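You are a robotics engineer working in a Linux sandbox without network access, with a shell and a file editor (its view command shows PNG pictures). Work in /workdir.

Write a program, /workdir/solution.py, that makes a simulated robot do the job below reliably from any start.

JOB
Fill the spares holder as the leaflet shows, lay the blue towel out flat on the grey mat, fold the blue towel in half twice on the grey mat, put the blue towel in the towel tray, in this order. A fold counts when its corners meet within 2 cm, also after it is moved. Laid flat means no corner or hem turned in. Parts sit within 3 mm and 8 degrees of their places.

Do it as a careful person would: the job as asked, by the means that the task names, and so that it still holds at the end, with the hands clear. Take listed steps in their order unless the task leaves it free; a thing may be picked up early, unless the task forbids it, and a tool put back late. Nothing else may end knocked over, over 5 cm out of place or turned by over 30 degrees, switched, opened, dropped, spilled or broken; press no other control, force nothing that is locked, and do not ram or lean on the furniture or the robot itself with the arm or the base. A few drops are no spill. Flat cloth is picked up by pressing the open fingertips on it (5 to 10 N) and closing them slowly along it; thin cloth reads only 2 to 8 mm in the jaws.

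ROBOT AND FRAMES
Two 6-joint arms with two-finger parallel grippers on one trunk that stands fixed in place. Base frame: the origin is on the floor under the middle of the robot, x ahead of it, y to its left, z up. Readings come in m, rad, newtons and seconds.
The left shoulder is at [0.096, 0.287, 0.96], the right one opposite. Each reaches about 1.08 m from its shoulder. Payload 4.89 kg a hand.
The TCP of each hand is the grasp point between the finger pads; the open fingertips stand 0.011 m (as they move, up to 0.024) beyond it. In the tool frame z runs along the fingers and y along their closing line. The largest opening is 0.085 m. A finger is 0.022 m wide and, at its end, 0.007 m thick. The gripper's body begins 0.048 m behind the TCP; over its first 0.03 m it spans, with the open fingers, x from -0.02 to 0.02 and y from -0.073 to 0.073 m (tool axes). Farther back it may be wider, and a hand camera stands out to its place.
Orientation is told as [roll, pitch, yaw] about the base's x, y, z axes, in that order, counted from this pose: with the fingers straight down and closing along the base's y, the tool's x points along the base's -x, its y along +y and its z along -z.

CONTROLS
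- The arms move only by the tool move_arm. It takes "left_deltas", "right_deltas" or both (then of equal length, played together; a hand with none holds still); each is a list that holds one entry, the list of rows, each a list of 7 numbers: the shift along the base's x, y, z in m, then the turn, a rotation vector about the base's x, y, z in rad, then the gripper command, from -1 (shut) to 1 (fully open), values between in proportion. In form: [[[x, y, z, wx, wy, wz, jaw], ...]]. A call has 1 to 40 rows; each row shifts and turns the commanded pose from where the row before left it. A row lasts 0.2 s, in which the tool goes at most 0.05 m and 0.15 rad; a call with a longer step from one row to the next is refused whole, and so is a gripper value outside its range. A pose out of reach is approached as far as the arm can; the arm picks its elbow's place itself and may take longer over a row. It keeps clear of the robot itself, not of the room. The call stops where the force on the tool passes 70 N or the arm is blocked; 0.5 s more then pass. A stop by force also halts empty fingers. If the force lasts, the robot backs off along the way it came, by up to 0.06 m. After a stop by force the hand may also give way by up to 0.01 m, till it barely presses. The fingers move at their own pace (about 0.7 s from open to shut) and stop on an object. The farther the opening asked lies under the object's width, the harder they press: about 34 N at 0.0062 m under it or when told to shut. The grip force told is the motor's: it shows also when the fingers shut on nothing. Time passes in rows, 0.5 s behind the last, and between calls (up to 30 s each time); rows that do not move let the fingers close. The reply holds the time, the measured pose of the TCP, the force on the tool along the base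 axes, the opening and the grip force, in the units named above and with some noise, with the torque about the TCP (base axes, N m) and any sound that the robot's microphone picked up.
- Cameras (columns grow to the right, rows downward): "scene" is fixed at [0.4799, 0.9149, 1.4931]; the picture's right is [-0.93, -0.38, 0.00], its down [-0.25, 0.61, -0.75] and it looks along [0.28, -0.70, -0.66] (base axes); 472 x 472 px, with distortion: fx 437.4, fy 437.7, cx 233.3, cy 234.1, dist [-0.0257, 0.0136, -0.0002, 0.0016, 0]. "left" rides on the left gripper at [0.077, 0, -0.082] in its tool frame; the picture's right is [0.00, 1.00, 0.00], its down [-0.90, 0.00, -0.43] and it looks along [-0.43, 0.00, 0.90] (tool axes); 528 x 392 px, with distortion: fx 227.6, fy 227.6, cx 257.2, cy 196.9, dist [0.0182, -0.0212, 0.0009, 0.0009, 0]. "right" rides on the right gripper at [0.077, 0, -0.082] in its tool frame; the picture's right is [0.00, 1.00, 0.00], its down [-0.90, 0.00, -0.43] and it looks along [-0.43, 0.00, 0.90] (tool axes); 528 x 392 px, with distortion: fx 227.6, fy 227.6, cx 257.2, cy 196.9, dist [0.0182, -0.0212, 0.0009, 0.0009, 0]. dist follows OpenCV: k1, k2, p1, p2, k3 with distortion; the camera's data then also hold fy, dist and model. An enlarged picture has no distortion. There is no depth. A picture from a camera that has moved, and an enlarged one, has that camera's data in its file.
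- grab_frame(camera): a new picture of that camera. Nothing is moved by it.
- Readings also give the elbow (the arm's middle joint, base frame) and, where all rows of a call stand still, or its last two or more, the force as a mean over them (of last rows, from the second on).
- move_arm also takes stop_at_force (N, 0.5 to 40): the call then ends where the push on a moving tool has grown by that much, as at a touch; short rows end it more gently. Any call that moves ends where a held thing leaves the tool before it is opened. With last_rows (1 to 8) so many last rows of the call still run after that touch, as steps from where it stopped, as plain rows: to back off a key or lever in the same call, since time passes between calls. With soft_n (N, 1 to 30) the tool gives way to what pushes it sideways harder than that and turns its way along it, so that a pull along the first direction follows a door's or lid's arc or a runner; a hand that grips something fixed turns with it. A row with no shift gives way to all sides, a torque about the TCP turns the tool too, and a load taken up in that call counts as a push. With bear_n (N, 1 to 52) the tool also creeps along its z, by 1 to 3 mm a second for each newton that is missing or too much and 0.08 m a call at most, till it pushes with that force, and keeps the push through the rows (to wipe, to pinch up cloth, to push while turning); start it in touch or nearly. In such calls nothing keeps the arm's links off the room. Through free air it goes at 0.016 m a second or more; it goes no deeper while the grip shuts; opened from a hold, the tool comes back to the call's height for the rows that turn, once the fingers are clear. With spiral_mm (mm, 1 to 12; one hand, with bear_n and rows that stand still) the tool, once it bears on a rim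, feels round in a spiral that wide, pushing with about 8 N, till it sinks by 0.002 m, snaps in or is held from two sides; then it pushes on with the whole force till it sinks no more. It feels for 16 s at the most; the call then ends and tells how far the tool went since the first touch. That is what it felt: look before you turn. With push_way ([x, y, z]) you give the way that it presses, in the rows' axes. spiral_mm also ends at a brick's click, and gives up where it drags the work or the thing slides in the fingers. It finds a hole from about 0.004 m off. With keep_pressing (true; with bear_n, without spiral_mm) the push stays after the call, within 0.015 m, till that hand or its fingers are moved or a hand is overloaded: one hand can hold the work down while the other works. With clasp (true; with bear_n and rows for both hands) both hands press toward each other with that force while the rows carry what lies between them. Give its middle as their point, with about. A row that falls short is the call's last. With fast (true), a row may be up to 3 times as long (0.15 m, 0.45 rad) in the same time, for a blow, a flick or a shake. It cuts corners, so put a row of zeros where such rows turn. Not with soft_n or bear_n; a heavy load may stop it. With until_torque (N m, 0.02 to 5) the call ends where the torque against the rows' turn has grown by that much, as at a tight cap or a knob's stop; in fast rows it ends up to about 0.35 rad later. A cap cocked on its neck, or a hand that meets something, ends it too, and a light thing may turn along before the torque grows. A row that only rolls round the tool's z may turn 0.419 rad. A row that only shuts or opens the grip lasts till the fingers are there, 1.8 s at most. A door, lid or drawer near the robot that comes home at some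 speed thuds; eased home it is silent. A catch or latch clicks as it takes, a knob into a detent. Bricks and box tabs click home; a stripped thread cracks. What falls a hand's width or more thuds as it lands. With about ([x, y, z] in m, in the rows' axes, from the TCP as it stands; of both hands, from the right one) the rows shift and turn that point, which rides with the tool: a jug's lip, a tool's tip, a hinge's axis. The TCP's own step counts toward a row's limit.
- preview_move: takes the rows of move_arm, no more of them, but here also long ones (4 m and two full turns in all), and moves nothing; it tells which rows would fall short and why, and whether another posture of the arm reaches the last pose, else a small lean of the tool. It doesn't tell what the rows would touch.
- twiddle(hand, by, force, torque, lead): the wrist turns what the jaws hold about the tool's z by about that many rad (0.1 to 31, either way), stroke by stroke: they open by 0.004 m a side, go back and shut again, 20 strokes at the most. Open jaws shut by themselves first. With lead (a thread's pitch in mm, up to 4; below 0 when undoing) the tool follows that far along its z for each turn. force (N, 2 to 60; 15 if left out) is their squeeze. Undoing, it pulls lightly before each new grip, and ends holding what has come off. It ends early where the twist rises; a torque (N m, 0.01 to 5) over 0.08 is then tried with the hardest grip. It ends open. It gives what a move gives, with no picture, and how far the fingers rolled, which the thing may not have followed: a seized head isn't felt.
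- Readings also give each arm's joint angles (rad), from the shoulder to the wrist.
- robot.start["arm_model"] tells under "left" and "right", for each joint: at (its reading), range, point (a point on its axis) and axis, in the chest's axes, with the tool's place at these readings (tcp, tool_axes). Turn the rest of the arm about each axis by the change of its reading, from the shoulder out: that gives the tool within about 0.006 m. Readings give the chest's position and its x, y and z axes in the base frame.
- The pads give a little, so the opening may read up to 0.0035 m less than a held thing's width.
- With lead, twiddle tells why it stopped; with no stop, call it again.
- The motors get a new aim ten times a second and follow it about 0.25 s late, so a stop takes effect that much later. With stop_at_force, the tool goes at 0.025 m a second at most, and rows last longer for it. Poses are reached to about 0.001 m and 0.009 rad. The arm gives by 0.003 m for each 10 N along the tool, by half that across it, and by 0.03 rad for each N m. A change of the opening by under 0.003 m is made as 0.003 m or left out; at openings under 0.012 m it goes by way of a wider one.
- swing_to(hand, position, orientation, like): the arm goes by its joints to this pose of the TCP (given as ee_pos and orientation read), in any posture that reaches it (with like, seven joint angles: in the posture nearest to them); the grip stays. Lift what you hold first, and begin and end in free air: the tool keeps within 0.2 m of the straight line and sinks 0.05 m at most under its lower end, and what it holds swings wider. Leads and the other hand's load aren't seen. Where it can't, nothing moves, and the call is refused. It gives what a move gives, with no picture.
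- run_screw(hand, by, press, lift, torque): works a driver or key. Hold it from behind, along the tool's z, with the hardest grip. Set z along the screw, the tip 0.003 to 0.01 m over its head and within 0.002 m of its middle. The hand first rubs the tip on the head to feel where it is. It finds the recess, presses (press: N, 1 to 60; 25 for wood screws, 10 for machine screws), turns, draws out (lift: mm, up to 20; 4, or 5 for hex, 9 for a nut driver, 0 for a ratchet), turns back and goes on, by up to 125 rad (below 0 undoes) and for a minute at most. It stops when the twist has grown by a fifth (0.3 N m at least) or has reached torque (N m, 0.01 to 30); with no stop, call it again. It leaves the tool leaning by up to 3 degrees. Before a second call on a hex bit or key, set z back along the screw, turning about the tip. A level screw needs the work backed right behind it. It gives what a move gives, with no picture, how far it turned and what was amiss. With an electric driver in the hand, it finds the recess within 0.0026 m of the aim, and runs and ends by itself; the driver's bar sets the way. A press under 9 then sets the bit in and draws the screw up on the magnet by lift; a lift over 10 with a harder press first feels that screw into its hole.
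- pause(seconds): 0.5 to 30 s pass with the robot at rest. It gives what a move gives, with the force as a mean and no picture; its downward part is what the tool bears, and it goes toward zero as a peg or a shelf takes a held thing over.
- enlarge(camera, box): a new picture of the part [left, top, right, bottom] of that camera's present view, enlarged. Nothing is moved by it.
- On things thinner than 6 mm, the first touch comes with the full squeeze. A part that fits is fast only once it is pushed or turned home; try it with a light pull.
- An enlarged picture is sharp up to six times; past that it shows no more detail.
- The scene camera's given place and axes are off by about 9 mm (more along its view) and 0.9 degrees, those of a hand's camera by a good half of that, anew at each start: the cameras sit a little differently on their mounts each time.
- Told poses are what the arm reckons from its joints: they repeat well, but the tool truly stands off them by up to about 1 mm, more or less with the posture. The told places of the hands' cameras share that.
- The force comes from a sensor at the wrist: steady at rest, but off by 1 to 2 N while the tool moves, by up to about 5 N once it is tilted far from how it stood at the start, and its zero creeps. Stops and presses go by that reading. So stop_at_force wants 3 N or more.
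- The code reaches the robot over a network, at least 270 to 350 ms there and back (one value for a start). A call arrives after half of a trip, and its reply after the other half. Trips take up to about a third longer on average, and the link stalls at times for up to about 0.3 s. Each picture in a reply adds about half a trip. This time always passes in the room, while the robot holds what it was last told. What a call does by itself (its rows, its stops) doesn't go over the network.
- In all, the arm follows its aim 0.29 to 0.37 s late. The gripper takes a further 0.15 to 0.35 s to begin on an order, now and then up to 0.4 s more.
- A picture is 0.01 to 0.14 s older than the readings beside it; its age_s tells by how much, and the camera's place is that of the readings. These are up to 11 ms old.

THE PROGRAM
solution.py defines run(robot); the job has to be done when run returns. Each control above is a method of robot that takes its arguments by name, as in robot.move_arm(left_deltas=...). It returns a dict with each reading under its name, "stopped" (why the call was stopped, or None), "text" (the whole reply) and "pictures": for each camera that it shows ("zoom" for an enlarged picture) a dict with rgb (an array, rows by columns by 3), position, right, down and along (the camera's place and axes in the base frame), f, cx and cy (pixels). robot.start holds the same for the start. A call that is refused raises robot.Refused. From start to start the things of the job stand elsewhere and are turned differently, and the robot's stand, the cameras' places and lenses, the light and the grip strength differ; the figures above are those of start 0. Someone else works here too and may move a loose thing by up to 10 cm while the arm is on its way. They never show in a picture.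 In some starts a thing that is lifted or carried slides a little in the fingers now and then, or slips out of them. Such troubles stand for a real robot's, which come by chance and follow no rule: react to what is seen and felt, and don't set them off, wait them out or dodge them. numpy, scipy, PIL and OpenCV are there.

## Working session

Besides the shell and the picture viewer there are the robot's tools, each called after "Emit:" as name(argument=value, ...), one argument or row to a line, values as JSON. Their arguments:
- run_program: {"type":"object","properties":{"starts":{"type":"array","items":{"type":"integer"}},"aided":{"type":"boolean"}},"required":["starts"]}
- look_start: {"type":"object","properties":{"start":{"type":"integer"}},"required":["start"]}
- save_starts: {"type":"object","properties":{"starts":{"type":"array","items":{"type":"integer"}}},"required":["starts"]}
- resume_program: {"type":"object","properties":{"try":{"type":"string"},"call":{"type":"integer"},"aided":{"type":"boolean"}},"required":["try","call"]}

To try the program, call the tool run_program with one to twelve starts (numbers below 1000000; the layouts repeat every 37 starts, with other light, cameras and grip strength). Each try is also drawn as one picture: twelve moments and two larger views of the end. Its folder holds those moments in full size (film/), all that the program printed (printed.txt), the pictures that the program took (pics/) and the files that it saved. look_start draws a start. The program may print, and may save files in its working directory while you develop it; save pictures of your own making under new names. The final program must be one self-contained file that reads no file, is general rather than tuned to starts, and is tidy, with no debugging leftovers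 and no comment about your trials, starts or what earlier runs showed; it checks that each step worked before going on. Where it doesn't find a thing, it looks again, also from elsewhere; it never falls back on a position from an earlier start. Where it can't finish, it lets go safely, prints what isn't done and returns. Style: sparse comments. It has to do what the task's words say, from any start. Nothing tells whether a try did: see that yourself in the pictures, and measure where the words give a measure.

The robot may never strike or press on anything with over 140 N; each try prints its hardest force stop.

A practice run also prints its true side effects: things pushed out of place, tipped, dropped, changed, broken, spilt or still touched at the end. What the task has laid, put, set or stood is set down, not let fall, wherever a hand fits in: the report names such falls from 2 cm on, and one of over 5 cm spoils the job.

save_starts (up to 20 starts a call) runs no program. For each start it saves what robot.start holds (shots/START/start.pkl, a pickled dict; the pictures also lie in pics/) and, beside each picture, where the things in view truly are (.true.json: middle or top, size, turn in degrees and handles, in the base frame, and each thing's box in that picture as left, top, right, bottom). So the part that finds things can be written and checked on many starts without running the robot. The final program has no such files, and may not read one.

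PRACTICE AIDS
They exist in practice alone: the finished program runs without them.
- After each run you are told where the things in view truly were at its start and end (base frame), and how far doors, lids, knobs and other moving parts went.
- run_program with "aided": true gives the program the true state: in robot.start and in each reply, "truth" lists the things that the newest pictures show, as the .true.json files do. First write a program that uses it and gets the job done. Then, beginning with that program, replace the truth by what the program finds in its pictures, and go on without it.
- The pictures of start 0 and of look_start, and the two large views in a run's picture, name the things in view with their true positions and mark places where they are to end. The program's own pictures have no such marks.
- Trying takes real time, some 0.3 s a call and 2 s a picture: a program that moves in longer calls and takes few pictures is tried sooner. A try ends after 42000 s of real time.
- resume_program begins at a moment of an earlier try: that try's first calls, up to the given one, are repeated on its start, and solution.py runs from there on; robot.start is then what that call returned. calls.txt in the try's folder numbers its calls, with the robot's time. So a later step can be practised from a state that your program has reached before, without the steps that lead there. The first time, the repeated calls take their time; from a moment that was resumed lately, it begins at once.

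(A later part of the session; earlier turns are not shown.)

```bash
cd /workdir; ls; wc -l src/*.py exp/e23.py; cat build.sh; cat src/10_core.py
```

```text
build.sh
crop.py
dm.py
ed.py
exp
fstrip.py
lastc.py
lg.sh
mock.py
mont.py
off.py
pics
pk.py
plans.py
runs
sheet.py
shots
show.sh
sm.sh
solution.py
src
src_v2
src_v3
src_v4
src_v5
start0
strip.py
t_cal.py
t_cl.py
t_col.py
t_cross.py
t_det.py
t_det2.py
t_dry.py
t_dry2.py
t_dry3.py
t_dry4.py
t_dry5.py
t_edge.py
t_flat.py
t_hold.py
t_hold2.py
t_par.py
t_par2.py
t_par3.py
t_tray.py
view
  295 src/10_core.py
  172 src/20_sight.py
  438 src/30_parts.py
  477 src/40_cloth.py
  124 src/50_fold.py
   45 src/base0.py
   98 src/dev.py
   25 exp/e23.py
 1674 total
#!/bin/bash
cat src/[1-8]0_*.py src/dev.py "$@" > solution.py; python3 -c "import solution"; date
import itertools
from collections import namedtuple

import cv2
import numpy as np
from scipy import ndimage
from scipy.optimize import least_squares
from scipy.spatial.transform import Rotation

HANDS = ("left", "right")
SIDE = {"left": 1.0, "right": -1.0}
OTHER = {"left": "right", "right": "left"}
TOOL_DOWN = np.diag([-1.0, 1.0, -1.0])
UP = np.array([0.0, 0.0, 1.0])
FULL_OPEN = 0.085
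CAMERA_PLACE = np.array([0.077, 0, -0.082])
CAMERA_AXES = np.array([[0, 1, 0], [-0.903, 0, -0.43], [-0.43, 0, 0.903]])


class Trouble(Exception):
    """A step did not work out."""


def unit(v):
    v = np.asarray(v, float)
    return v / max(np.linalg.norm(v), 1e-9)


def heading(angle):
    return np.array([np.cos(angle), np.sin(angle)])


def bearing(v):
    return float(np.arctan2(v[1], v[0]))


def across(v):
    return np.array([-v[1], v[0]])


def wrap(angle, period=2 * np.pi):
    return (angle + period / 2) % period - period / 2


def distance(a, b):
    return float(np.linalg.norm(np.subtract(a, b)))


def pose(xy, z, yaw=0.0, lean=(0.0, 0.0)):
    """x, y, z, yaw, and the horizontal way in which the fingers lean (rad)."""
    return np.array([xy[0], xy[1], z, yaw, lean[0], lean[1]], float)


def turn_of(p):
    return Rotation.from_rotvec([p[5], -p[4], 0]) * Rotation.from_rotvec([0, 0, p[3]])


def axes_of(p):
    return turn_of(p).as_matrix() @ TOOL_DOWN


def tip_length(width):
    """How far the fingertips stand beyond the TCP at this opening."""
    return float(np.interp(width, [0, 0.02, 0.043, 0.065, 0.085], [0.024, 0.0236, 0.0215, 0.0175, 0.011]))


def raised(p, dz):
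    return p + np.array([0, 0, dz, 0, 0, 0])


def shifted(p, xy, dz=0.0):
    return p + np.array([xy[0], xy[1], dz, 0, 0, 0])


def fingertips(p, width=0.0):
    return p[:3] + axes_of(p)[:, 2] * tip_length(width)


def tip_pose(xy, z, yaw, lean, width):
    """The pose with the fingertips at xy and their lowest edge at z."""
    p = pose(xy, z, yaw, lean)
    axes = axes_of(p)
    p[:3] -= axes[:, 2] * tip_length(width)
    p[2] += abs(axes[2, 0]) * 0.011 + abs(axes[2, 1]) * (width / 2 + 0.007)
    return p


class Arms:
    """Both arms: straight moves through poses, reach, and pictures."""

    def __init__(self, robot):
        self.robot = robot
        self.reading = robot.start
        self.aim = {h: np.zeros(6) for h in HANDS}
        self.opening = {h: min(robot.start[h + "_gripper_width"], FULL_OPEN) for h in HANDS}
        chest = np.array(robot.start["chest position"])
        self.root = {h: chest + robot.start["arm_model"][h]["point"][0] for h in HANDS}
        self.mount = {h: np.zeros(6) for h in HANDS}
        self.sync()

    def measured(self, hand):
        turn = Rotation.from_euler("xyz", self.reading[hand + "_orientation"])
        fingers = turn.apply([0, 0, -1])
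        lean = unit(fingers[:2]) * np.arccos(np.clip(-fingers[2], -1, 1))
        yaw = (Rotation.from_rotvec([lean[1], -lean[0], 0]).inv() * turn).as_rotvec()[2]
        yaw = self.aim[hand][3] + wrap(yaw - self.aim[hand][3])
        return np.array([*self.reading[hand + "_ee_pos"], yaw, *lean])

    def sync(self, hands=HANDS):
        for h in hands:
            self.aim[h] = self.measured(h)

    def width(self, hand):
        return self.reading[hand + "_gripper_width"]

    def force(self, hand):
        return np.array(self.reading[hand + "_ft_force"], float)

    def wrist(self, hand, p):
        """The wrist's first joint as seen from the arm's root, and the way in which the arm points."""
        fingers = axes_of(p)[:, 2]
        wrist = p[:3] - 0.242 * fingers - self.root[hand]
        offset = np.arcsin(min(1.0, 0.134 / np.hypot(*wrist[:2])))
        out = np.append(heading(bearing(wrist) + SIDE[hand] * offset), 0)
        return wrist - 0.1 * unit(np.cross(fingers, np.cross(UP, out))), out

    def spare_reach(self, hand, p):
        """Metres by which the arm could still stretch in pose p."""
        wrist, out = self.wrist(hand, p)
        return 0.817 - float(np.hypot(wrist @ out, wrist[2]))

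    def balls(self, hand, p, width):
        """Rows of x, y, z and radius that cover the hand and the forearm."""
        wrist, out = self.wrist(hand, p)
        aside = SIDE[hand] * np.cross(UP, out)
        stretch = np.hypot(wrist @ out, wrist[2])
        rise = np.arctan2(wrist[2], wrist @ out) + np.arccos(min((stretch ** 2 + 0.027) / (0.85 * stretch), 1))
        elbow = 0.425 * (np.cos(rise) * out + np.sin(rise) * UP)
        arm = [*np.linspace(elbow, wrist + 0.127 * aside, 7), *(wrist + k * aside for k in (-0.02, 0.05, 0.15))]
        tool = [(0, 0, -back, 0.047) for back in (0.12, 0.16, 0.2, 0.24, 0.27)] + [(*CAMERA_PLACE, 0.035)]
        tool += [(0, side * (width / 2 + y), z, r) for side in (1, -1) for y, z, r in ((0.003, 0.01, 0.014), (0.012, -0.025, 0.02))]
        tool += [(0, side * (0.035 + width / 6), -0.065, 0.027) for side in (1, -1)]
        tool = np.array(tool)
        return np.r_[np.c_[arm + self.root[hand], [0.053] * len(arm)], np.c_[p[:3] + tool[:, :3] @ axes_of(p).T, tool[:, 3]]]

    def clearance(self, poses, widths):
        a, b = (self.balls(h, poses[h], widths[h]) for h in HANDS)
        return float((np.linalg.norm(a[:, None, :3] - b[:, :3], axis=-1) - a[:, 3:] - b[:, 3]).min())

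    def outward(self, hand, xy):
        return unit(np.asarray(xy)[:2] - self.root[hand][:2])

    def roll_limit(self, hand, xy, yaw):
        """The yaw next to the wanted one that the wrist can take at xy."""
        ahead = bearing(self.wrist(hand, pose(xy, 1.0))[1])
        return float(np.clip(yaw, ahead - 2.95, ahead + 2.95))

    def tips(self, hand, xy, z, yaw=None, lean=(0.0, 0.0), width=0.0, way=None):
        """The pose with the fingertips at xy and their lowest edge at z, leaning on as the reach needs."""
        yaw = self.aim[hand][3] if yaw is None else yaw
        way = self.outward(hand, xy) if way is None else way
        for extra in np.arange(0, 1.2, 0.02):
            p = tip_pose(xy, z, yaw, lean + way * extra, width)
            if self.spare_reach(hand, raised(p, 0.015)) > 0.016:
                return p
        raise Trouble(f"the {hand} hand can't reach {np.round(xy, 2)}")

    def above(self, hand, p, dz):
        tips = fingertips(p)
        return self.tips(hand, tips[:2], tips[2] + dz, p[3], p[4:])

    def rows(self, legs):
        """The rows for these legs; refuses those that would bring the arms against each other."""
        rows = {h: [] for h in HANDS if any(h in leg or h + "_width" in leg for leg in legs)}
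        aim, opening = dict(self.aim), dict(self.opening)
        least = min(self.clearance(aim, opening) - 0.002, 0.0)
        for leg in legs:
            goal = {h: leg.get(h, aim[h]) for h in HANDS}
            width = {h: leg.get(h + "_width", opening[h]) for h in HANDS}
            count = leg.get("rows", 1)
            for h in rows:
                change = goal[h] - aim[h]
                turn = abs(change[3]) + np.hypot(*change[4:])
                count = max(count, np.linalg.norm(change[:3]) / leg.get("step", 0.048), turn / 0.145)
            for left in range(int(np.ceil(count - 1e-6)), 0, -1):
                for h in rows:
                    step = (goal[h] - aim[h]) / left
                    turn = (turn_of(aim[h] + step) * turn_of(aim[h]).inv()).as_rotvec()
                    aim[h] = aim[h] + step
                    opening[h] = opening[h] + (width[h] - opening[h]) / left if leg.get("gently") else width[h]
                    rows[h].append([float(v) for v in (*step[:3], *turn, np.clip(2 * opening[h] / FULL_OPEN - 1, -1, 1))])
                if self.clearance(aim, opening) < least:
                    raise Trouble("the hands would get in each other's way")
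        self.aim, self.opening = aim, opening
        return rows

    def move(self, *legs, **options):
        """Each leg is a dict of goal poses and widths. Returns why it stopped, or None."""
        rows = self.rows(legs)
        count = len(next(iter(rows.values())))
        for first in range(0, count, 40):
            deltas = {h + "_deltas": [r[first:first + 40]] for h, r in rows.items()}
            try:
                self.reading = self.robot.move_arm(**deltas, **options)
                stopped = self.reading["stopped"]
            except self.robot.Refused as refusal:
                stopped = f"refused: {refusal}"
            if not stopped and "approached as far as" in self.reading["text"]:
                stopped = "out of reach"
            if stopped:
                self.sync(rows)
                return stopped
        for h in rows:
            free = np.linalg.norm(self.force(h)) < 3.5
            if "bear_n" in options or (free and distance(self.measured(h)[:3], self.aim[h][:3]) > 0.002):
                self.sync([h])
        return None

    def look_at(self, hand, point, half):
        """An enlarged picture that reaches half pixels to each side of the point."""
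        p = self.measured(hand)
        local = CAMERA_AXES @ (axes_of(p).T @ (point - p[:3]) - CAMERA_PLACE)
        u, v = local[:2] / local[2] * 228 + [262, 196]
        left, top = np.clip(u - half, 0, 527 - 2 * half), np.clip(v - 0.75 * half, 0, 391 - 1.5 * half)
        return self.look(hand, [left, top, left + 2 * half, top + 1.5 * half])

    def look(self, camera, box=None):
        if box is None:
            picture = self.robot.grab_frame(camera=camera)["pictures"][camera]
        else:
            picture = self.robot.enlarge(camera=camera, box=[int(v) for v in box])["pictures"]["zoom"]
        return View(picture, self.mount.get(camera))


class View:
    """A picture with its camera; mount is the camera's error in its own axes (shift, turn)."""

    def __init__(self, picture, mount=None):
        self.rgb = np.asarray(picture["rgb"], np.uint8)
        self.told_place = np.array(picture["position"], float)
        told = np.array([picture[k] for k in ("right", "down", "along")], float).T
        self.told_axes = Rotation.from_matrix(told).as_matrix()
        f = picture["f"]
        self.matrix = np.array([[f, 0, picture["cx"]], [0, picture.get("fy", f), picture["cy"]], [0, 0, 1]])
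        self.dist = np.array(picture.get("dist", np.zeros(5)), float)
        self.set_mount(np.zeros(6) if mount is None else mount)

    def set_mount(self, mount):
        self.place = self.told_place + self.told_axes @ mount[:3]
        self.axes = self.told_axes @ Rotation.from_rotvec(mount[3:]).as_matrix()

    def project(self, points):
        local = (np.asarray(points, float) - self.place) @ self.axes
        depth = np.maximum(local[..., 2], 1e-3)
        x, y = local[..., 0] / depth, local[..., 1] / depth
        k1, k2, p1, p2, _ = self.dist
        r2 = np.minimum(x * x + y * y, 2.6)
        gain = 1 + k1 * r2 + k2 * r2 * r2
        u = x * gain + 2 * p1 * x * y + p2 * (r2 + 2 * x * x)
        v = y * gain + 2 * p2 * x * y + p1 * (r2 + 2 * y * y)
        return np.stack([u, v], -1) * self.matrix[[0, 1], [0, 1]] + self.matrix[:2, 2]

    def rays(self, pixels):
        pixels = np.asarray(pixels, float)
        flat = cv2.undistortPoints(pixels.reshape(-1, 1, 2), self.matrix, self.dist).reshape(-1, 2)
        return (np.c_[flat, np.ones(len(flat))] @ self.axes.T).reshape(*pixels.shape[:-1], 3)

    def on_level(self, pixels, z):
        rays = self.rays(pixels)
        return (self.place + rays * ((z - self.place[2]) / rays[..., 2:]))[..., :2]

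    def plan(self, grid, z, image=None):
        """The picture as seen from straight above at height z."""
        pixels = self.project(grid.points(z)).astype(np.float32)
        return cv2.remap(self.rgb if image is None else image, pixels, None, cv2.INTER_LINEAR)


class Grid:
    """A map of the table: rows run toward the robot, columns to its right."""

    def __init__(self, middle, half, cell):
        self.cell = cell
        self.origin = np.asarray(middle, float)[:2] + half
        self.shape = tuple(int(n) for n in np.round(2 * np.broadcast_to(half, 2) / cell) + 1)

    def points(self, z):
        rows, columns = np.indices(self.shape)
        xy = self.place(np.stack([columns, rows], -1))
        return np.dstack([xy, np.full(self.shape, z)])

    def place(self, pixels):
        return self.origin - np.asarray(pixels, float)[..., ::-1] * self.cell

    def pixel(self, xy):
        return ((self.origin - np.asarray(xy, float)[..., :2]) / self.cell)[..., ::-1]
```

```bash
cd /workdir; cat src/40_cloth.py
```

```text
TOWEL = (0.275, 0.313)
FIRM, HELD = 0.0012, 0.0002
PINCH, HEM_DEPTH = 0.036, 0.013


def blueness(rgb):
    f = cv2.GaussianBlur(rgb.astype(np.float32), (0, 0), 0.7)
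    return (f[..., 2] - 0.5 * (f[..., 0] + f[..., 1])) / (f.mean(-1) + 12)


class Shape:
    """The towel's outline on the table."""

    def __init__(self, image, grid):
        self.image, self.grid = image, grid
        blue = blueness(image)
        strong = cv2.morphologyEx((blue > 0.3).astype(np.uint8), cv2.MORPH_OPEN, np.ones((5, 5)))
        labels, count = ndimage.label(strong)
        if not count:
            raise Trouble("no towel in view")
        core = labels == 1 + np.argmax(np.bincount(labels.ravel())[1:])
        rim = ndimage.binary_dilation(core, iterations=6)
        around = ndimage.binary_dilation(rim, iterations=6) & ~rim
        level = 0.55 * np.median(blue[around]) + 0.45 * np.median(blue[core])
        mask = ((blue > level) & rim | core).astype(np.uint8)
        contour = max(cv2.findContours(mask, cv2.RETR_EXTERNAL, cv2.CHAIN_APPROX_NONE)[0], key=cv2.contourArea)
        self.mask = cv2.drawContours(np.zeros_like(mask), [contour], -1, 1, -1)
        self.outline = grid.place(contour[:, 0])
        self.share = self.mask.sum() * grid.cell ** 2 / np.prod(TOWEL)
        self.middle = grid.place(np.array(ndimage.center_of_mass(self.mask))[::-1])

    def tip(self, way, near=None, within=0.04):
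        points = self.outline
        if near is not None:
            points = points[np.linalg.norm(points - near, axis=1) < within]
        return points[points @ way > (points @ way).max() - 0.0008].mean(0) if len(points) else None

    def nearest(self, point):
        return self.outline[np.argmin(np.linalg.norm(self.outline - point, axis=1))]

    def inward(self, point, radius=0.045):
        cells = self.grid.place(np.argwhere(self.mask)[:, ::-1])
        return unit(cells[np.linalg.norm(cells - point, axis=1) < radius].mean(0) - point)

    def hems(self):
        """Straight stretches of the outline, each as (start, end), the cloth lying on its left."""
        points = self.outline
        if cv2.contourArea(points.astype(np.float32), True) < 0:
            points = points[::-1]
        nodes = cv2.approxPolyDP(points.astype(np.float32), 0.007, True)[:, 0].astype(float)
        return list(zip(nodes, np.roll(nodes, -1, 0)))

    def corners(self):
        """Square corners with straight sides: (place, way inward)."""
        found = []
        hems = self.hems()
        for (a, b), (_, c) in zip(hems, hems[1:] + hems[:1]):
            bend = wrap(bearing(c - b) - bearing(b - a))
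            if abs(bend - np.pi / 2) < 0.4 and min(distance(a, b), distance(b, c)) > 0.035:
                way = unit(unit(a - b) + unit(c - b))
                found.append((self.tip(-way, b, 0.02), way))
        return found

    def quad(self):
        """The outline's tips toward the corners of the rectangle round it, anticlockwise."""
        box = cv2.boxPoints(cv2.minAreaRect(self.outline.astype(np.float32) * 1000)) / 1000
        box = box[np.argsort([bearing(b - box.mean(0)) for b in box])]
        ways = [unit(unit(box[k] - box[k - 1]) + unit(box[k] - box[(k + 1) % 4])) for k in range(4)]
        return np.array([self.tip(way) for way in ways])

    def named(self, quad=None):
        """The four tips by (near or far, hand)."""
        quad = self.quad() if quad is None else quad
        first = np.argmax(quad @ [1, 1])
        keys = (("far", "left"), ("near", "left"), ("near", "right"), ("far", "right"))
        return dict(zip(keys, np.roll(quad, -first, 0)))

    def hem_crossings(self):
        """Where the hems would meet at each tip of the quad."""
        quad, crossings = self.quad(), []
        for k, tip in enumerate(quad):
            normals, offsets = [], []
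            for way in (unit(quad[k - 1] - tip), unit(quad[(k + 1) % 4] - tip)):
                along, aside = np.array([way, across(way)]) @ (self.outline - tip).T
                points = np.vstack([tip, tip + 0.1 * way, self.outline[(abs(along - 0.075) < 0.05) & (abs(aside) < 0.04)]])
                line = cv2.fitLine(np.float32(points * 1000), cv2.DIST_L1, 0, 0.01, 0.01).ravel()
                normals.append(across(line))
                offsets.append(across(line) @ line[2:] / 1000)
            crossings.append(np.linalg.lstsq(normals, offsets, rcond=None)[0])
        return np.array(crossings)

    def shortfalls(self):
        """By how much the worst side and the worst tip fall short of a flat towel's."""
        ideal = self.hem_crossings()
        sides = np.linalg.norm(ideal - np.roll(ideal, 1, 0), axis=1)
        wanted = np.tile(TOWEL if sides[::2].sum() < sides[1::2].sum() else TOWEL[::-1], 2)
        return (wanted - sides).max(), max((tip - p) @ unit(ideal.mean(0) - p) for tip, p in zip(self.quad(), ideal))

    def is_flat(self):
        side, tip = self.shortfalls()
        return self.share > 0.97 and side < 0.011 and tip < 0.0095


class TowelWork:
    """Ways of looking at the towel and of handling it."""

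    def __init__(self, arms, bench):
        self.arms, self.bench = arms, bench
        self.mat, self.mat_z, self.table_z = bench.mat, bench.mat_z, bench.table_z
        self.grid = Grid(self.mat + [0.02, -0.17], np.array([0.29, 0.5]), 0.001)
        self.holding = set()

    def note(self, *a):
        pass

    def touching(self, hand, xy, z, yaw, width, lean=(0.0, 0.0)):
        """Fingertips at xy and z, leaning only so that both fingers stay level."""
        way = heading(yaw) * np.sign(heading(yaw) @ self.arms.outward(hand, xy))
        p = self.arms.tips(hand, xy, z, yaw, lean, width, way)
        if np.hypot(*p[4:]) > 0.75:
            raise Trouble(f"the {hand} hand can't reach the towel")
        return p

    def level_yaw(self, hand, xy, yaw, width):
        """The yaw next to the wanted one at which the hand can touch down at xy."""
        radial = bearing(self.arms.outward(hand, xy))
        for turn in (0, 0.25, 0.5, 0.8, 1.6):
            tried = yaw + np.clip(wrap(radial - yaw, np.pi), -turn, turn)
            try:
                if np.hypot(*self.touching(hand, xy, self.mat_z, tried, width)[4:]) < 0.62:
                    break
            except Trouble:
                pass
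        return tried

    def look_from(self, hand, offset, lean=0.25):
        arms, other = self.arms, OTHER[hand]
        leg = {hand: arms.tips(hand, self.mat + offset, self.table_z + 0.32, 0, (lean, 0)), hand + "_width": FULL_OPEN}
        if other not in self.holding:
            leg[other] = self.bench.aside(other)
        arms.move(leg)
        return arms.look(hand)

    def survey(self, hand="right", y=-0.1, x=-0.14):
        """Look at the towel from above with an empty hand."""
        for offset in ((x, y), (-0.16, -0.35 * (hand == "right")), (-0.16, 0.1)):
            try:
                shape = Shape(self.look_from(hand, offset).plan(self.grid, self.mat_z + 0.002), self.grid)
            except Trouble:
                continue
            if shape.share > 0.1:
                self.note("survey", shape)
                return shape
        raise Trouble("the towel was not found")

    def close_up(self, hand, xy, half=0.06):
        """The towel's outline round a place under the hand, or None."""
        grid = Grid(xy, half, 0.0005)
        view = self.arms.look_at(hand, np.append(xy, self.mat_z), 130)
        try:
            return Shape(view.plan(grid, self.bench.floor(xy) + 0.002), grid)
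        except Trouble:
            return None

    def look_at_tips(self, edges):
        """Hover over tips of the cloth, each given with its way inward and a yaw, and find them exactly."""
        arms = self.arms
        arms.move({**{h: arms.tips(h, tip + 0.01 * into, self.mat_z + 0.11, yaw) for h, (tip, into, yaw) in edges.items()},
                   **{h + "_width": 0.07 for h in edges}})
        found = {}
        for h, (tip, into, yaw) in edges.items():
            shape = self.close_up(h, tip)
            exact = shape and shape.tip(-into, tip, 0.028)
            if exact is None or abs((exact - tip) @ into) > 0.02:
                raise Trouble("the towel is no longer where it lay")
            self.note("tip", h, exact, (exact - tip) * 1000)
            found[h] = (exact, into, yaw)
        return found

    def close_on(self, spots, width, creep):
        """Press the open fingertips down and close them; the hand moves by creep as they do."""
        arms = self.arms
        arms.move({**{h: arms.above(h, p, 0.05) for h, p in spots.items()}, **{h + "_width": width for h in spots}, "rows": 2},
                  {h: shifted(p, -0.003 * p[4:], 0.003) for h, p in spots.items()})
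        arms.move({**{h: arms.aim[h] for h in spots}, "rows": 5}, bear_n=6)
        most = {h: shifted(arms.aim[h], creep[h] * (width - 0.013) / 2) for h in spots}
        shut = {h: shifted(most[h], creep[h] * 0.005) for h in spots}
        arms.move({**most, **{h + "_width": 0.013 for h in spots}, "gently": True, "rows": 4},
                  {**shut, **{h + "_width": 0.0 for h in spots}}, bear_n=6)
        arms.move({**{h: raised(arms.aim[h], 0.018) for h in spots}, "step": 0.009})
        self.holding |= {h for h in spots if arms.width(h) >= FIRM}
        self.note("grip", width, [(h, arms.width(h), round(float(np.hypot(*spots[h][4:])), 2)) for h in spots])

    def gather(self, edges, depth, width, tilt=0.0):
        """One finger holds the cloth down at this depth from its edge; the other sweeps toward it.

        edges gives each hand the edge's point, the way inward and the yaw.
        """
        spots, creep = {}, {}
        for h, (edge, into, yaw) in edges.items():
            yaw = self.level_yaw(h, edge, yaw, width)
            creep[h] = across(heading(yaw)) * np.sign(across(heading(yaw)) @ into)
            middle = edge + into * depth - creep[h] * width / 2
            spots[h] = self.touching(h, middle, float(self.bench.floor(edge)), yaw, width, creep[h] * tilt)
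        self.close_on(spots, width, creep)

    def scoop(self, edges, depth, layers=1):
        """Sweep the edge itself up from the mat."""
        self.gather(edges, depth, depth + 0.015, 0.07 if layers == 1 else 0.11)

    def nip(self, edges):
        """Pinch up a ridge just inside each tip, which spares the tip."""
        for width in (PINCH - 0.004, PINCH + 0.006, PINCH + 0.015):
            wanted = {h: edge for h, edge in edges.items() if h not in self.holding}
            if wanted:
                self.gather(self.look_at_tips(wanted), width + 0.012, width)
        if set(edges) - self.holding:
            raise Trouble("a tip of the towel would not be picked up")

    def take_tip(self, hand, tip, into):
        radial = bearing(self.arms.outward(hand, tip))
        self.nip({hand: (tip, into, radial + np.clip(wrap(bearing(into) + SIDE[hand] * np.pi / 2 - radial), -2.7, 2.7))})

    def carry(self, *legs):
        stopped = self.arms.move(*legs)
        lost = {h for h in self.holding if self.arms.width(h) < HELD}
        self.holding -= lost
        if lost or stopped:
            raise Trouble(f"the towel slipped from the {lost.pop()} hand" if lost else stopped)

    def let_go(self, *hands, away=(0, 0)):
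        arms = self.arms
        arms.move({h + "_width": 0.035 for h in hands})
        arms.move({h: shifted(arms.aim[h], np.multiply(away, 0.3), 0.03) for h in hands}, {h: arms.above(h, shifted(arms.aim[h], away), 0.09) for h in hands})
        self.holding -= set(hands)

    def spread(self, ways, width=PINCH):
        """Press down and open, which draws the pinched ridge flat; each hand moves its way as it opens."""
        arms = self.arms
        spots = {h: fingertips(arms.aim[h])[:2] - 0.008 * way for h, way in ways.items()}
        arms.move({**{h: self.touching(h, xy, self.bench.floor(xy) + 0.004, arms.aim[h][3], 0.0) for h, xy in spots.items()}, "step": 0.007})
        arms.move({**{h: arms.aim[h] for h in ways}, "rows": 6}, bear_n=6)

        def opened(w, more=0.0):
            sink = tip_length(w) - tip_length(0)
            return {**{h: shifted(arms.aim[h], way * (w / 2 + more), sink) for h, way in ways.items()}, **{h + "_width": w for h in ways}}

        arms.move(opened(0.013), {**opened(width + 0.005), "gently": True, "rows": 5}, {**opened(width + 0.005, 0.008), "rows": 3}, bear_n=6)
        arms.move({**{h: raised(arms.aim[h], 0.015) for h in ways}, "step": 0.008}, {h: arms.above(h, arms.aim[h], 0.08) for h in ways})
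        self.holding -= set(ways)

    def wipe_out(self, ways, depth, z):
        """Open, tip the held edge outward with the inner finger and pat it down on height z."""
        arms = self.arms
        ends = {h: fingertips(arms.aim[h])[:2] + way * (depth + 0.004) for h, way in ways.items()}

        def at(dz):
            return {h: arms.tips(h, ends[h], z + dz, lean=arms.aim[h][4:], width=0.016) for h in ways}

        arms.move({h + "_width": 0.016 for h in ways})
        arms.move({**at(0.005), "step": 0.012}, {**at(0), "rows": 2}, {**at(0.07), "step": 0.035})
        self.holding -= set(ways)

    def drag(self, strokes, force=3):
        """Press the closed fingertips on the cloth and slide it from one place to another."""
        arms = self.arms
        spots = {}
        for h, (start, end) in strokes.items():
            lean = max((arms.tips(h, xy, self.mat_z)[4:] for xy in (start, end)), key=np.linalg.norm)
            yaw = arms.aim[h][3] + wrap(bearing(end - start) + np.pi / 2 - arms.aim[h][3], np.pi)
            spots[h] = arms.tips(h, start, self.bench.floor(start) + 0.004, arms.roll_limit(h, start, yaw), lean)
        arms.move({**{h: arms.above(h, p, 0.04) for h, p in spots.items()}, **{h + "_width": 0.0 for h in spots}, "rows": 4}, spots)
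        arms.move({**spots, "rows": 6}, {**{h: shifted(spots[h], b - a) for h, (a, b) in strokes.items()}, "step": 0.007}, bear_n=force)
        arms.move({h: arms.above(h, arms.aim[h], 0.06) for h in spots})

    def iron(self, hand, start, way, length):
        """One finger holds the cloth down at the start while the other strokes it this way."""
        arms = self.arms
        yaw = self.level_yaw(hand, start + way * length / 2, arms.aim[hand][3] + wrap(bearing(way) + np.pi / 2 - arms.aim[hand][3], np.pi), length)
        end, way = start + way * length, across(heading(yaw)) * np.sign(across(heading(yaw)) @ way)
        lean = self.touching(hand, end, self.mat_z, yaw, 0.0)[4:]
        spot = self.touching(hand, end - way * length, self.mat_z + 0.004, yaw, 0.013, lean)
        arms.move({hand: arms.above(hand, spot, 0.04), hand + "_width": 0.013, "rows": 3}, {hand: spot})
        arms.move({hand: spot, "rows": 5}, bear_n=5)
        goal = shifted(arms.aim[hand], way * (length - 0.006) / 2, tip_length(length + 0.007) - tip_length(0.013))
        arms.move({hand: goal, hand + "_width": length + 0.007, "gently": True, "rows": 9}, bear_n=5)
        arms.move({hand: raised(arms.aim[hand], 0.015), "step": 0.008}, {hand: arms.above(hand, arms.aim[hand], 0.07)})

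    def set_down(self):
        """Whatever the hands may still hold is drawn out on the mat and let go."""
        arms = self.arms
        shut = [h for h in HANDS if arms.opening[h] < 0.012]
        for h in set(HANDS) - set(shut):
            arms.move({h: raised(arms.aim[h], max(0.0, self.mat_z + 0.15 - arms.aim[h][2]))}, {h: self.bench.aside(h)})
        if any(h in self.holding or arms.aim[h][2] > self.mat_z + 0.06 for h in shut):
            y = {h: self.mat[1] + (SIDE[h] * 0.12 if len(shut) == 2 else -0.02) for h in shut}
            arms.move({h: arms.tips(h, (self.mat[0] + 0.03, y[h]), max(fingertips(arms.aim[h])[2], self.mat_z + 0.08), 0) for h in shut})
            arms.move({h: arms.tips(h, (self.mat[0] - 0.14, y[h]), self.mat_z + 0.018, 0) for h in shut})
        if shut:
            self.let_go(*shut)

    def diagonals(self, corners, end):
        other = "near" if end == "far" else "far"
        return {h: unit(unit(corners[other, h] - corners[end, h]) + unit(corners[end, OTHER[h]] - corners[end, h])) for h in HANDS}

    def lay(self, goals, way, run, drop, leans=None, low=0.022):
        """Glide the hanging towel this way onto the mat, its lower hem trailing, till the fingertips are at their goals."""
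        def at(back, height, step=0.03):
            return {**{h: self.arms.tips(h, xy - way * back, self.mat_z + height, lean=leans[h] if leans else (0, 0)) for h, xy in goals.items()}, "step": step}

        self.carry(at(run, drop + 0.02), {**at(run, drop + 0.02), "rows": 3}, at(run - 0.07, drop - 0.035, 0.02),
                   at(0.04, low + 0.018), at(0, low, 0.015))


class Spreading(TowelWork):
    """Lays the towel out flat on the mat."""

    def trail(self):
        """Let the towel hang from the right hand and draw it out along the table."""
        arms, top = self.arms, 0.455
        here = arms.aim["right"][:2]

        def at(x, y, height):
            return {"right": arms.tips("right", self.mat + [x, y], self.table_z + height, 0.0), "step": 0.04}

        self.carry({"right": arms.tips("right", ((here[0] + self.mat[0] - 0.09) / 2, here[1]), self.table_z + 0.28)},
                   at(-0.08, -0.1, top), at(-0.05, 0.08, top), {**at(-0.05, 0.08, top), "rows": 3}, at(-0.05, 0.0, top - 0.06),
                   at(-0.07, -0.18, 0.24), at(-0.1, -0.38, 0.05), at(-0.1, -0.42, 0.012))

    def pair(self, middle, height, span, turn=0.0, twist=0.0, leaning=None):
        """Both hands at this span round a middle, which is told from the mat's; one may lean out of the other's way."""
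        line = across(heading(turn))
        return {h: self.arms.tips(h, self.mat + middle + SIDE[h] * line * span / 2, self.mat_z + height, turn + SIDE[h] * twist,
                                  -SIDE[h] * line * 0.4 * (h == leaning)) for h in HANDS}

    def hang(self, middle, height, span, most, wanted, twist=0.0, step=0.008):
        """Lift the towel and draw the hands apart until it pulls with the wanted force; returns their span."""
        arms = self.arms

        def pull_at(span):
            poses = self.pair(middle, height, span, 0, twist)
            self.carry(poses, {**poses, "rows": 2})
            return (arms.force("right")[1] - arms.force("left")[1]) / 2

        now = min(span, distance(*(fingertips(arms.aim[h])[:2] for h in HANDS)))
        self.carry({h: arms.above(h, arms.aim[h], 0.1) for h in HANDS}, self.pair(middle, height, now, 0, twist))
        slack = pull_at(span)
        while span < most:
            span += step
            pull = pull_at(span) - slack
            if pull > 0.8:
                span += (wanted - pull) / 500
                break
        self.note("span", span, pull)
        return span

    def lay_along(self, start, end, drop, span, y=0.0):
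        goals = {h: self.mat + [end, y + SIDE[h] * span / 2] for h in HANDS}
        self.lay(goals, np.array([np.sign(end - start), 0]), abs(end - start), drop)

    def open_out(self, shape):
        """From a heap to nearly flat: find a corner, then the diagonal, then take the top layer's corner."""
        arms = self.arms
        tips = [tip for tip, _ in shape.corners()] or shape.outline
        tip = max(tips, key=lambda p: distance(p, shape.middle) - 2 * max(distance(p, arms.root["right"][:2]) - 0.97, 0))
        for least in (0.335, 0.32, 0.31, 0.3):
            arms.move({"left": self.bench.aside("left")})
            self.take_tip("right", tip, shape.inward(tip))
            self.trail()
            shape = self.survey("left", 0.0)
            held = fingertips(arms.aim["right"])[:2]
            tip = shape.outline[np.argmax(np.linalg.norm(shape.outline - held, axis=1))]
            length = distance(tip, held)
            self.note("length", length)
            if length > least:
                break
            self.spread({"right": np.array([0, -1.0])})
        else:
            raise Trouble("no corner of the towel was found")
        self.take_tip("left", tip, shape.inward(tip))
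        span = self.hang((-0.1, -0.02), 0.24, min(length - 0.06, 0.315), 0.385, 0.6)
        self.lay_along(-0.17, 0.06, 0.21, span, -0.02)
        self.spread({"left": np.array([0, 1.0])})
        self.take_peak(self.survey("left", 0.05))
        span = self.hang((0.06, 0), 0.34, 0.2, 0.3, 1.2, np.pi / 4)
        self.lay_along(0.14, -0.15, 0.28, span)
        self.spread({h: unit([-1, SIDE[h]]) for h in HANDS})

    def take_peak(self, shape):
        """The towel lies doubled along its diagonal: pinch where its two free corners overlap, which takes the upper one."""
        nearest = shape.outline[:, 0].min()
        band = shape.outline[shape.outline[:, 0] < nearest + 0.03, 1]
        overlap = np.array([max(nearest - 0.03 + np.ptp(band) / 2, nearest - 0.004), (band.min() + band.max()) / 2])
        for width, least in ((PINCH + 0.006, 0.002), (PINCH + 0.016, FIRM)):
            self.holding.discard("left")
            self.gather({"left": (overlap, np.array([1.0, 0]), np.pi / 2)}, width + 0.016, width, 0.04)
            if self.arms.width("left") >= least:
                return
        raise Trouble("the top layer would not be pinched")

    def take_hem(self, tips, height, pinch=PINCH):
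        """Pinch a ridge across a hem next to each of its corners and hang the towel by them.

        Returns the hands' span and how far they are from the corners.
        """
        hem, seen = unit(tips["left"] - tips["right"]), distance(*tips.values())
        yaw, tab = bearing(hem) - np.pi / 2, np.clip((seen - 0.22) / 2, 0.008, 0.015)
        for width in (pinch, pinch + 0.01):
            free = [h for h in HANDS if h not in self.holding]
            found = self.look_at_tips({h: (tips[h], unit(across(hem) - SIDE[h] * hem), yaw) for h in free})
            self.gather({h: (found[h][0] + HEM_DEPTH * across(hem), -SIDE[h] * hem, yaw) for h in free}, width + tab, width)
            if len(self.holding) == 2:
                inset = pinch + tab
                middle = (-0.1, -0.2 * self.mat[1])
                return self.hang(middle, height, min(seen, 0.305) - 0.006 - 2 * inset, 0.335 - 2 * inset, 1.5, step=0.005), inset
        raise Trouble("a corner of the towel would not be picked up")

    def draw_over_edge(self, end, depth, span, turn=0.0, leaning=None):
        """Lower the hanging towel in front of the table and draw it over the edge, till the hands' middle is at the end."""
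        way = heading(turn)
        run = min((self.mat[0] + end[0] - self.bench.edge + 0.055) / way[0], 0.44)
        path = ((1, 1.05, 0.04), (1, 0.58, 0.04), (0.8, 0.35, 0.02), (0.43, 0.13, 0.02), (0.17, 0.03, 0.02), (0, 0, 0.02))
        self.carry(*({**self.pair(end - way * run * back, 0.02 + depth * height, span, turn, 0, leaning), "step": step} for back, height, step in path))

    def comb(self, tips, ahead=None):
        """Hang the towel by a hem and draw it over the table's edge, which combs the other hem out.

        With a hand ahead, the towel is laid aslant, that hand's corner farthest.
        """
        span, inset = self.take_hem(tips, 0.35)
        depth = TOWEL[int(span + 2 * inset < 0.298)]
        if ahead:
            turn = -SIDE[ahead] * np.pi / 4
            outward = SIDE[ahead] * across(heading(turn))
            end = [0.07, -SIDE[ahead] * 0.03] - outward * (span / 2 + inset) - HEM_DEPTH * heading(turn)
            self.draw_over_edge(end, depth, span, turn, OTHER[ahead])
            self.let_go(OTHER[ahead], away=-0.05 * outward)
            self.spread({ahead: outward})
        else:
            self.draw_over_edge(np.array([depth - MAT / 2 + 0.02 - HEM_DEPTH, np.clip(-0.3 * self.mat[1] - 0.005, -0.02, 0.01)]), depth, span)
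            self.spread({h: np.array([0, SIDE[h]]) for h in HANDS})

    def quarter_turn(self, corners):
        """Turn the worse of the far corners to the near side, where it is combed out."""
        better = max(HANDS, key=lambda h: sum(distance(corners["far", h], corners["near", k]) for k in HANDS))
        self.note("better", better)
        self.comb({h: corners["far", h] for h in HANDS}, better)
        shape = self.survey()
        self.comb({OTHER[better]: shape.tip(np.array([1.0, 0])), better: shape.tip(np.array([0, SIDE[better]]))})

    def on_mat(self, shape):
        return np.abs(shape.outline - self.mat).max() < MAT / 2 + 0.002

    def lay_flat(self, rounds=12):
        combed = False
        for _ in range(rounds):
            try:
                shape = self.survey()
                corners = shape.named()
                if shape.is_flat() and self.on_mat(shape):
                    return shape
                if shape.share < 0.62 or distance(corners["far", "left"], corners["far", "right"]) < 0.215:
                    combed = False
                    self.open_out(shape)
                elif combed:
                    self.quarter_turn(corners)
                else:
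                    self.comb({h: corners["far", h] for h in HANDS})
                    combed = True
            except Trouble as trouble:
                print("towel:", trouble)
                self.note("trouble", str(trouble))
                combed = False
                self.set_down()
        raise Trouble("the towel is not laid flat")
```

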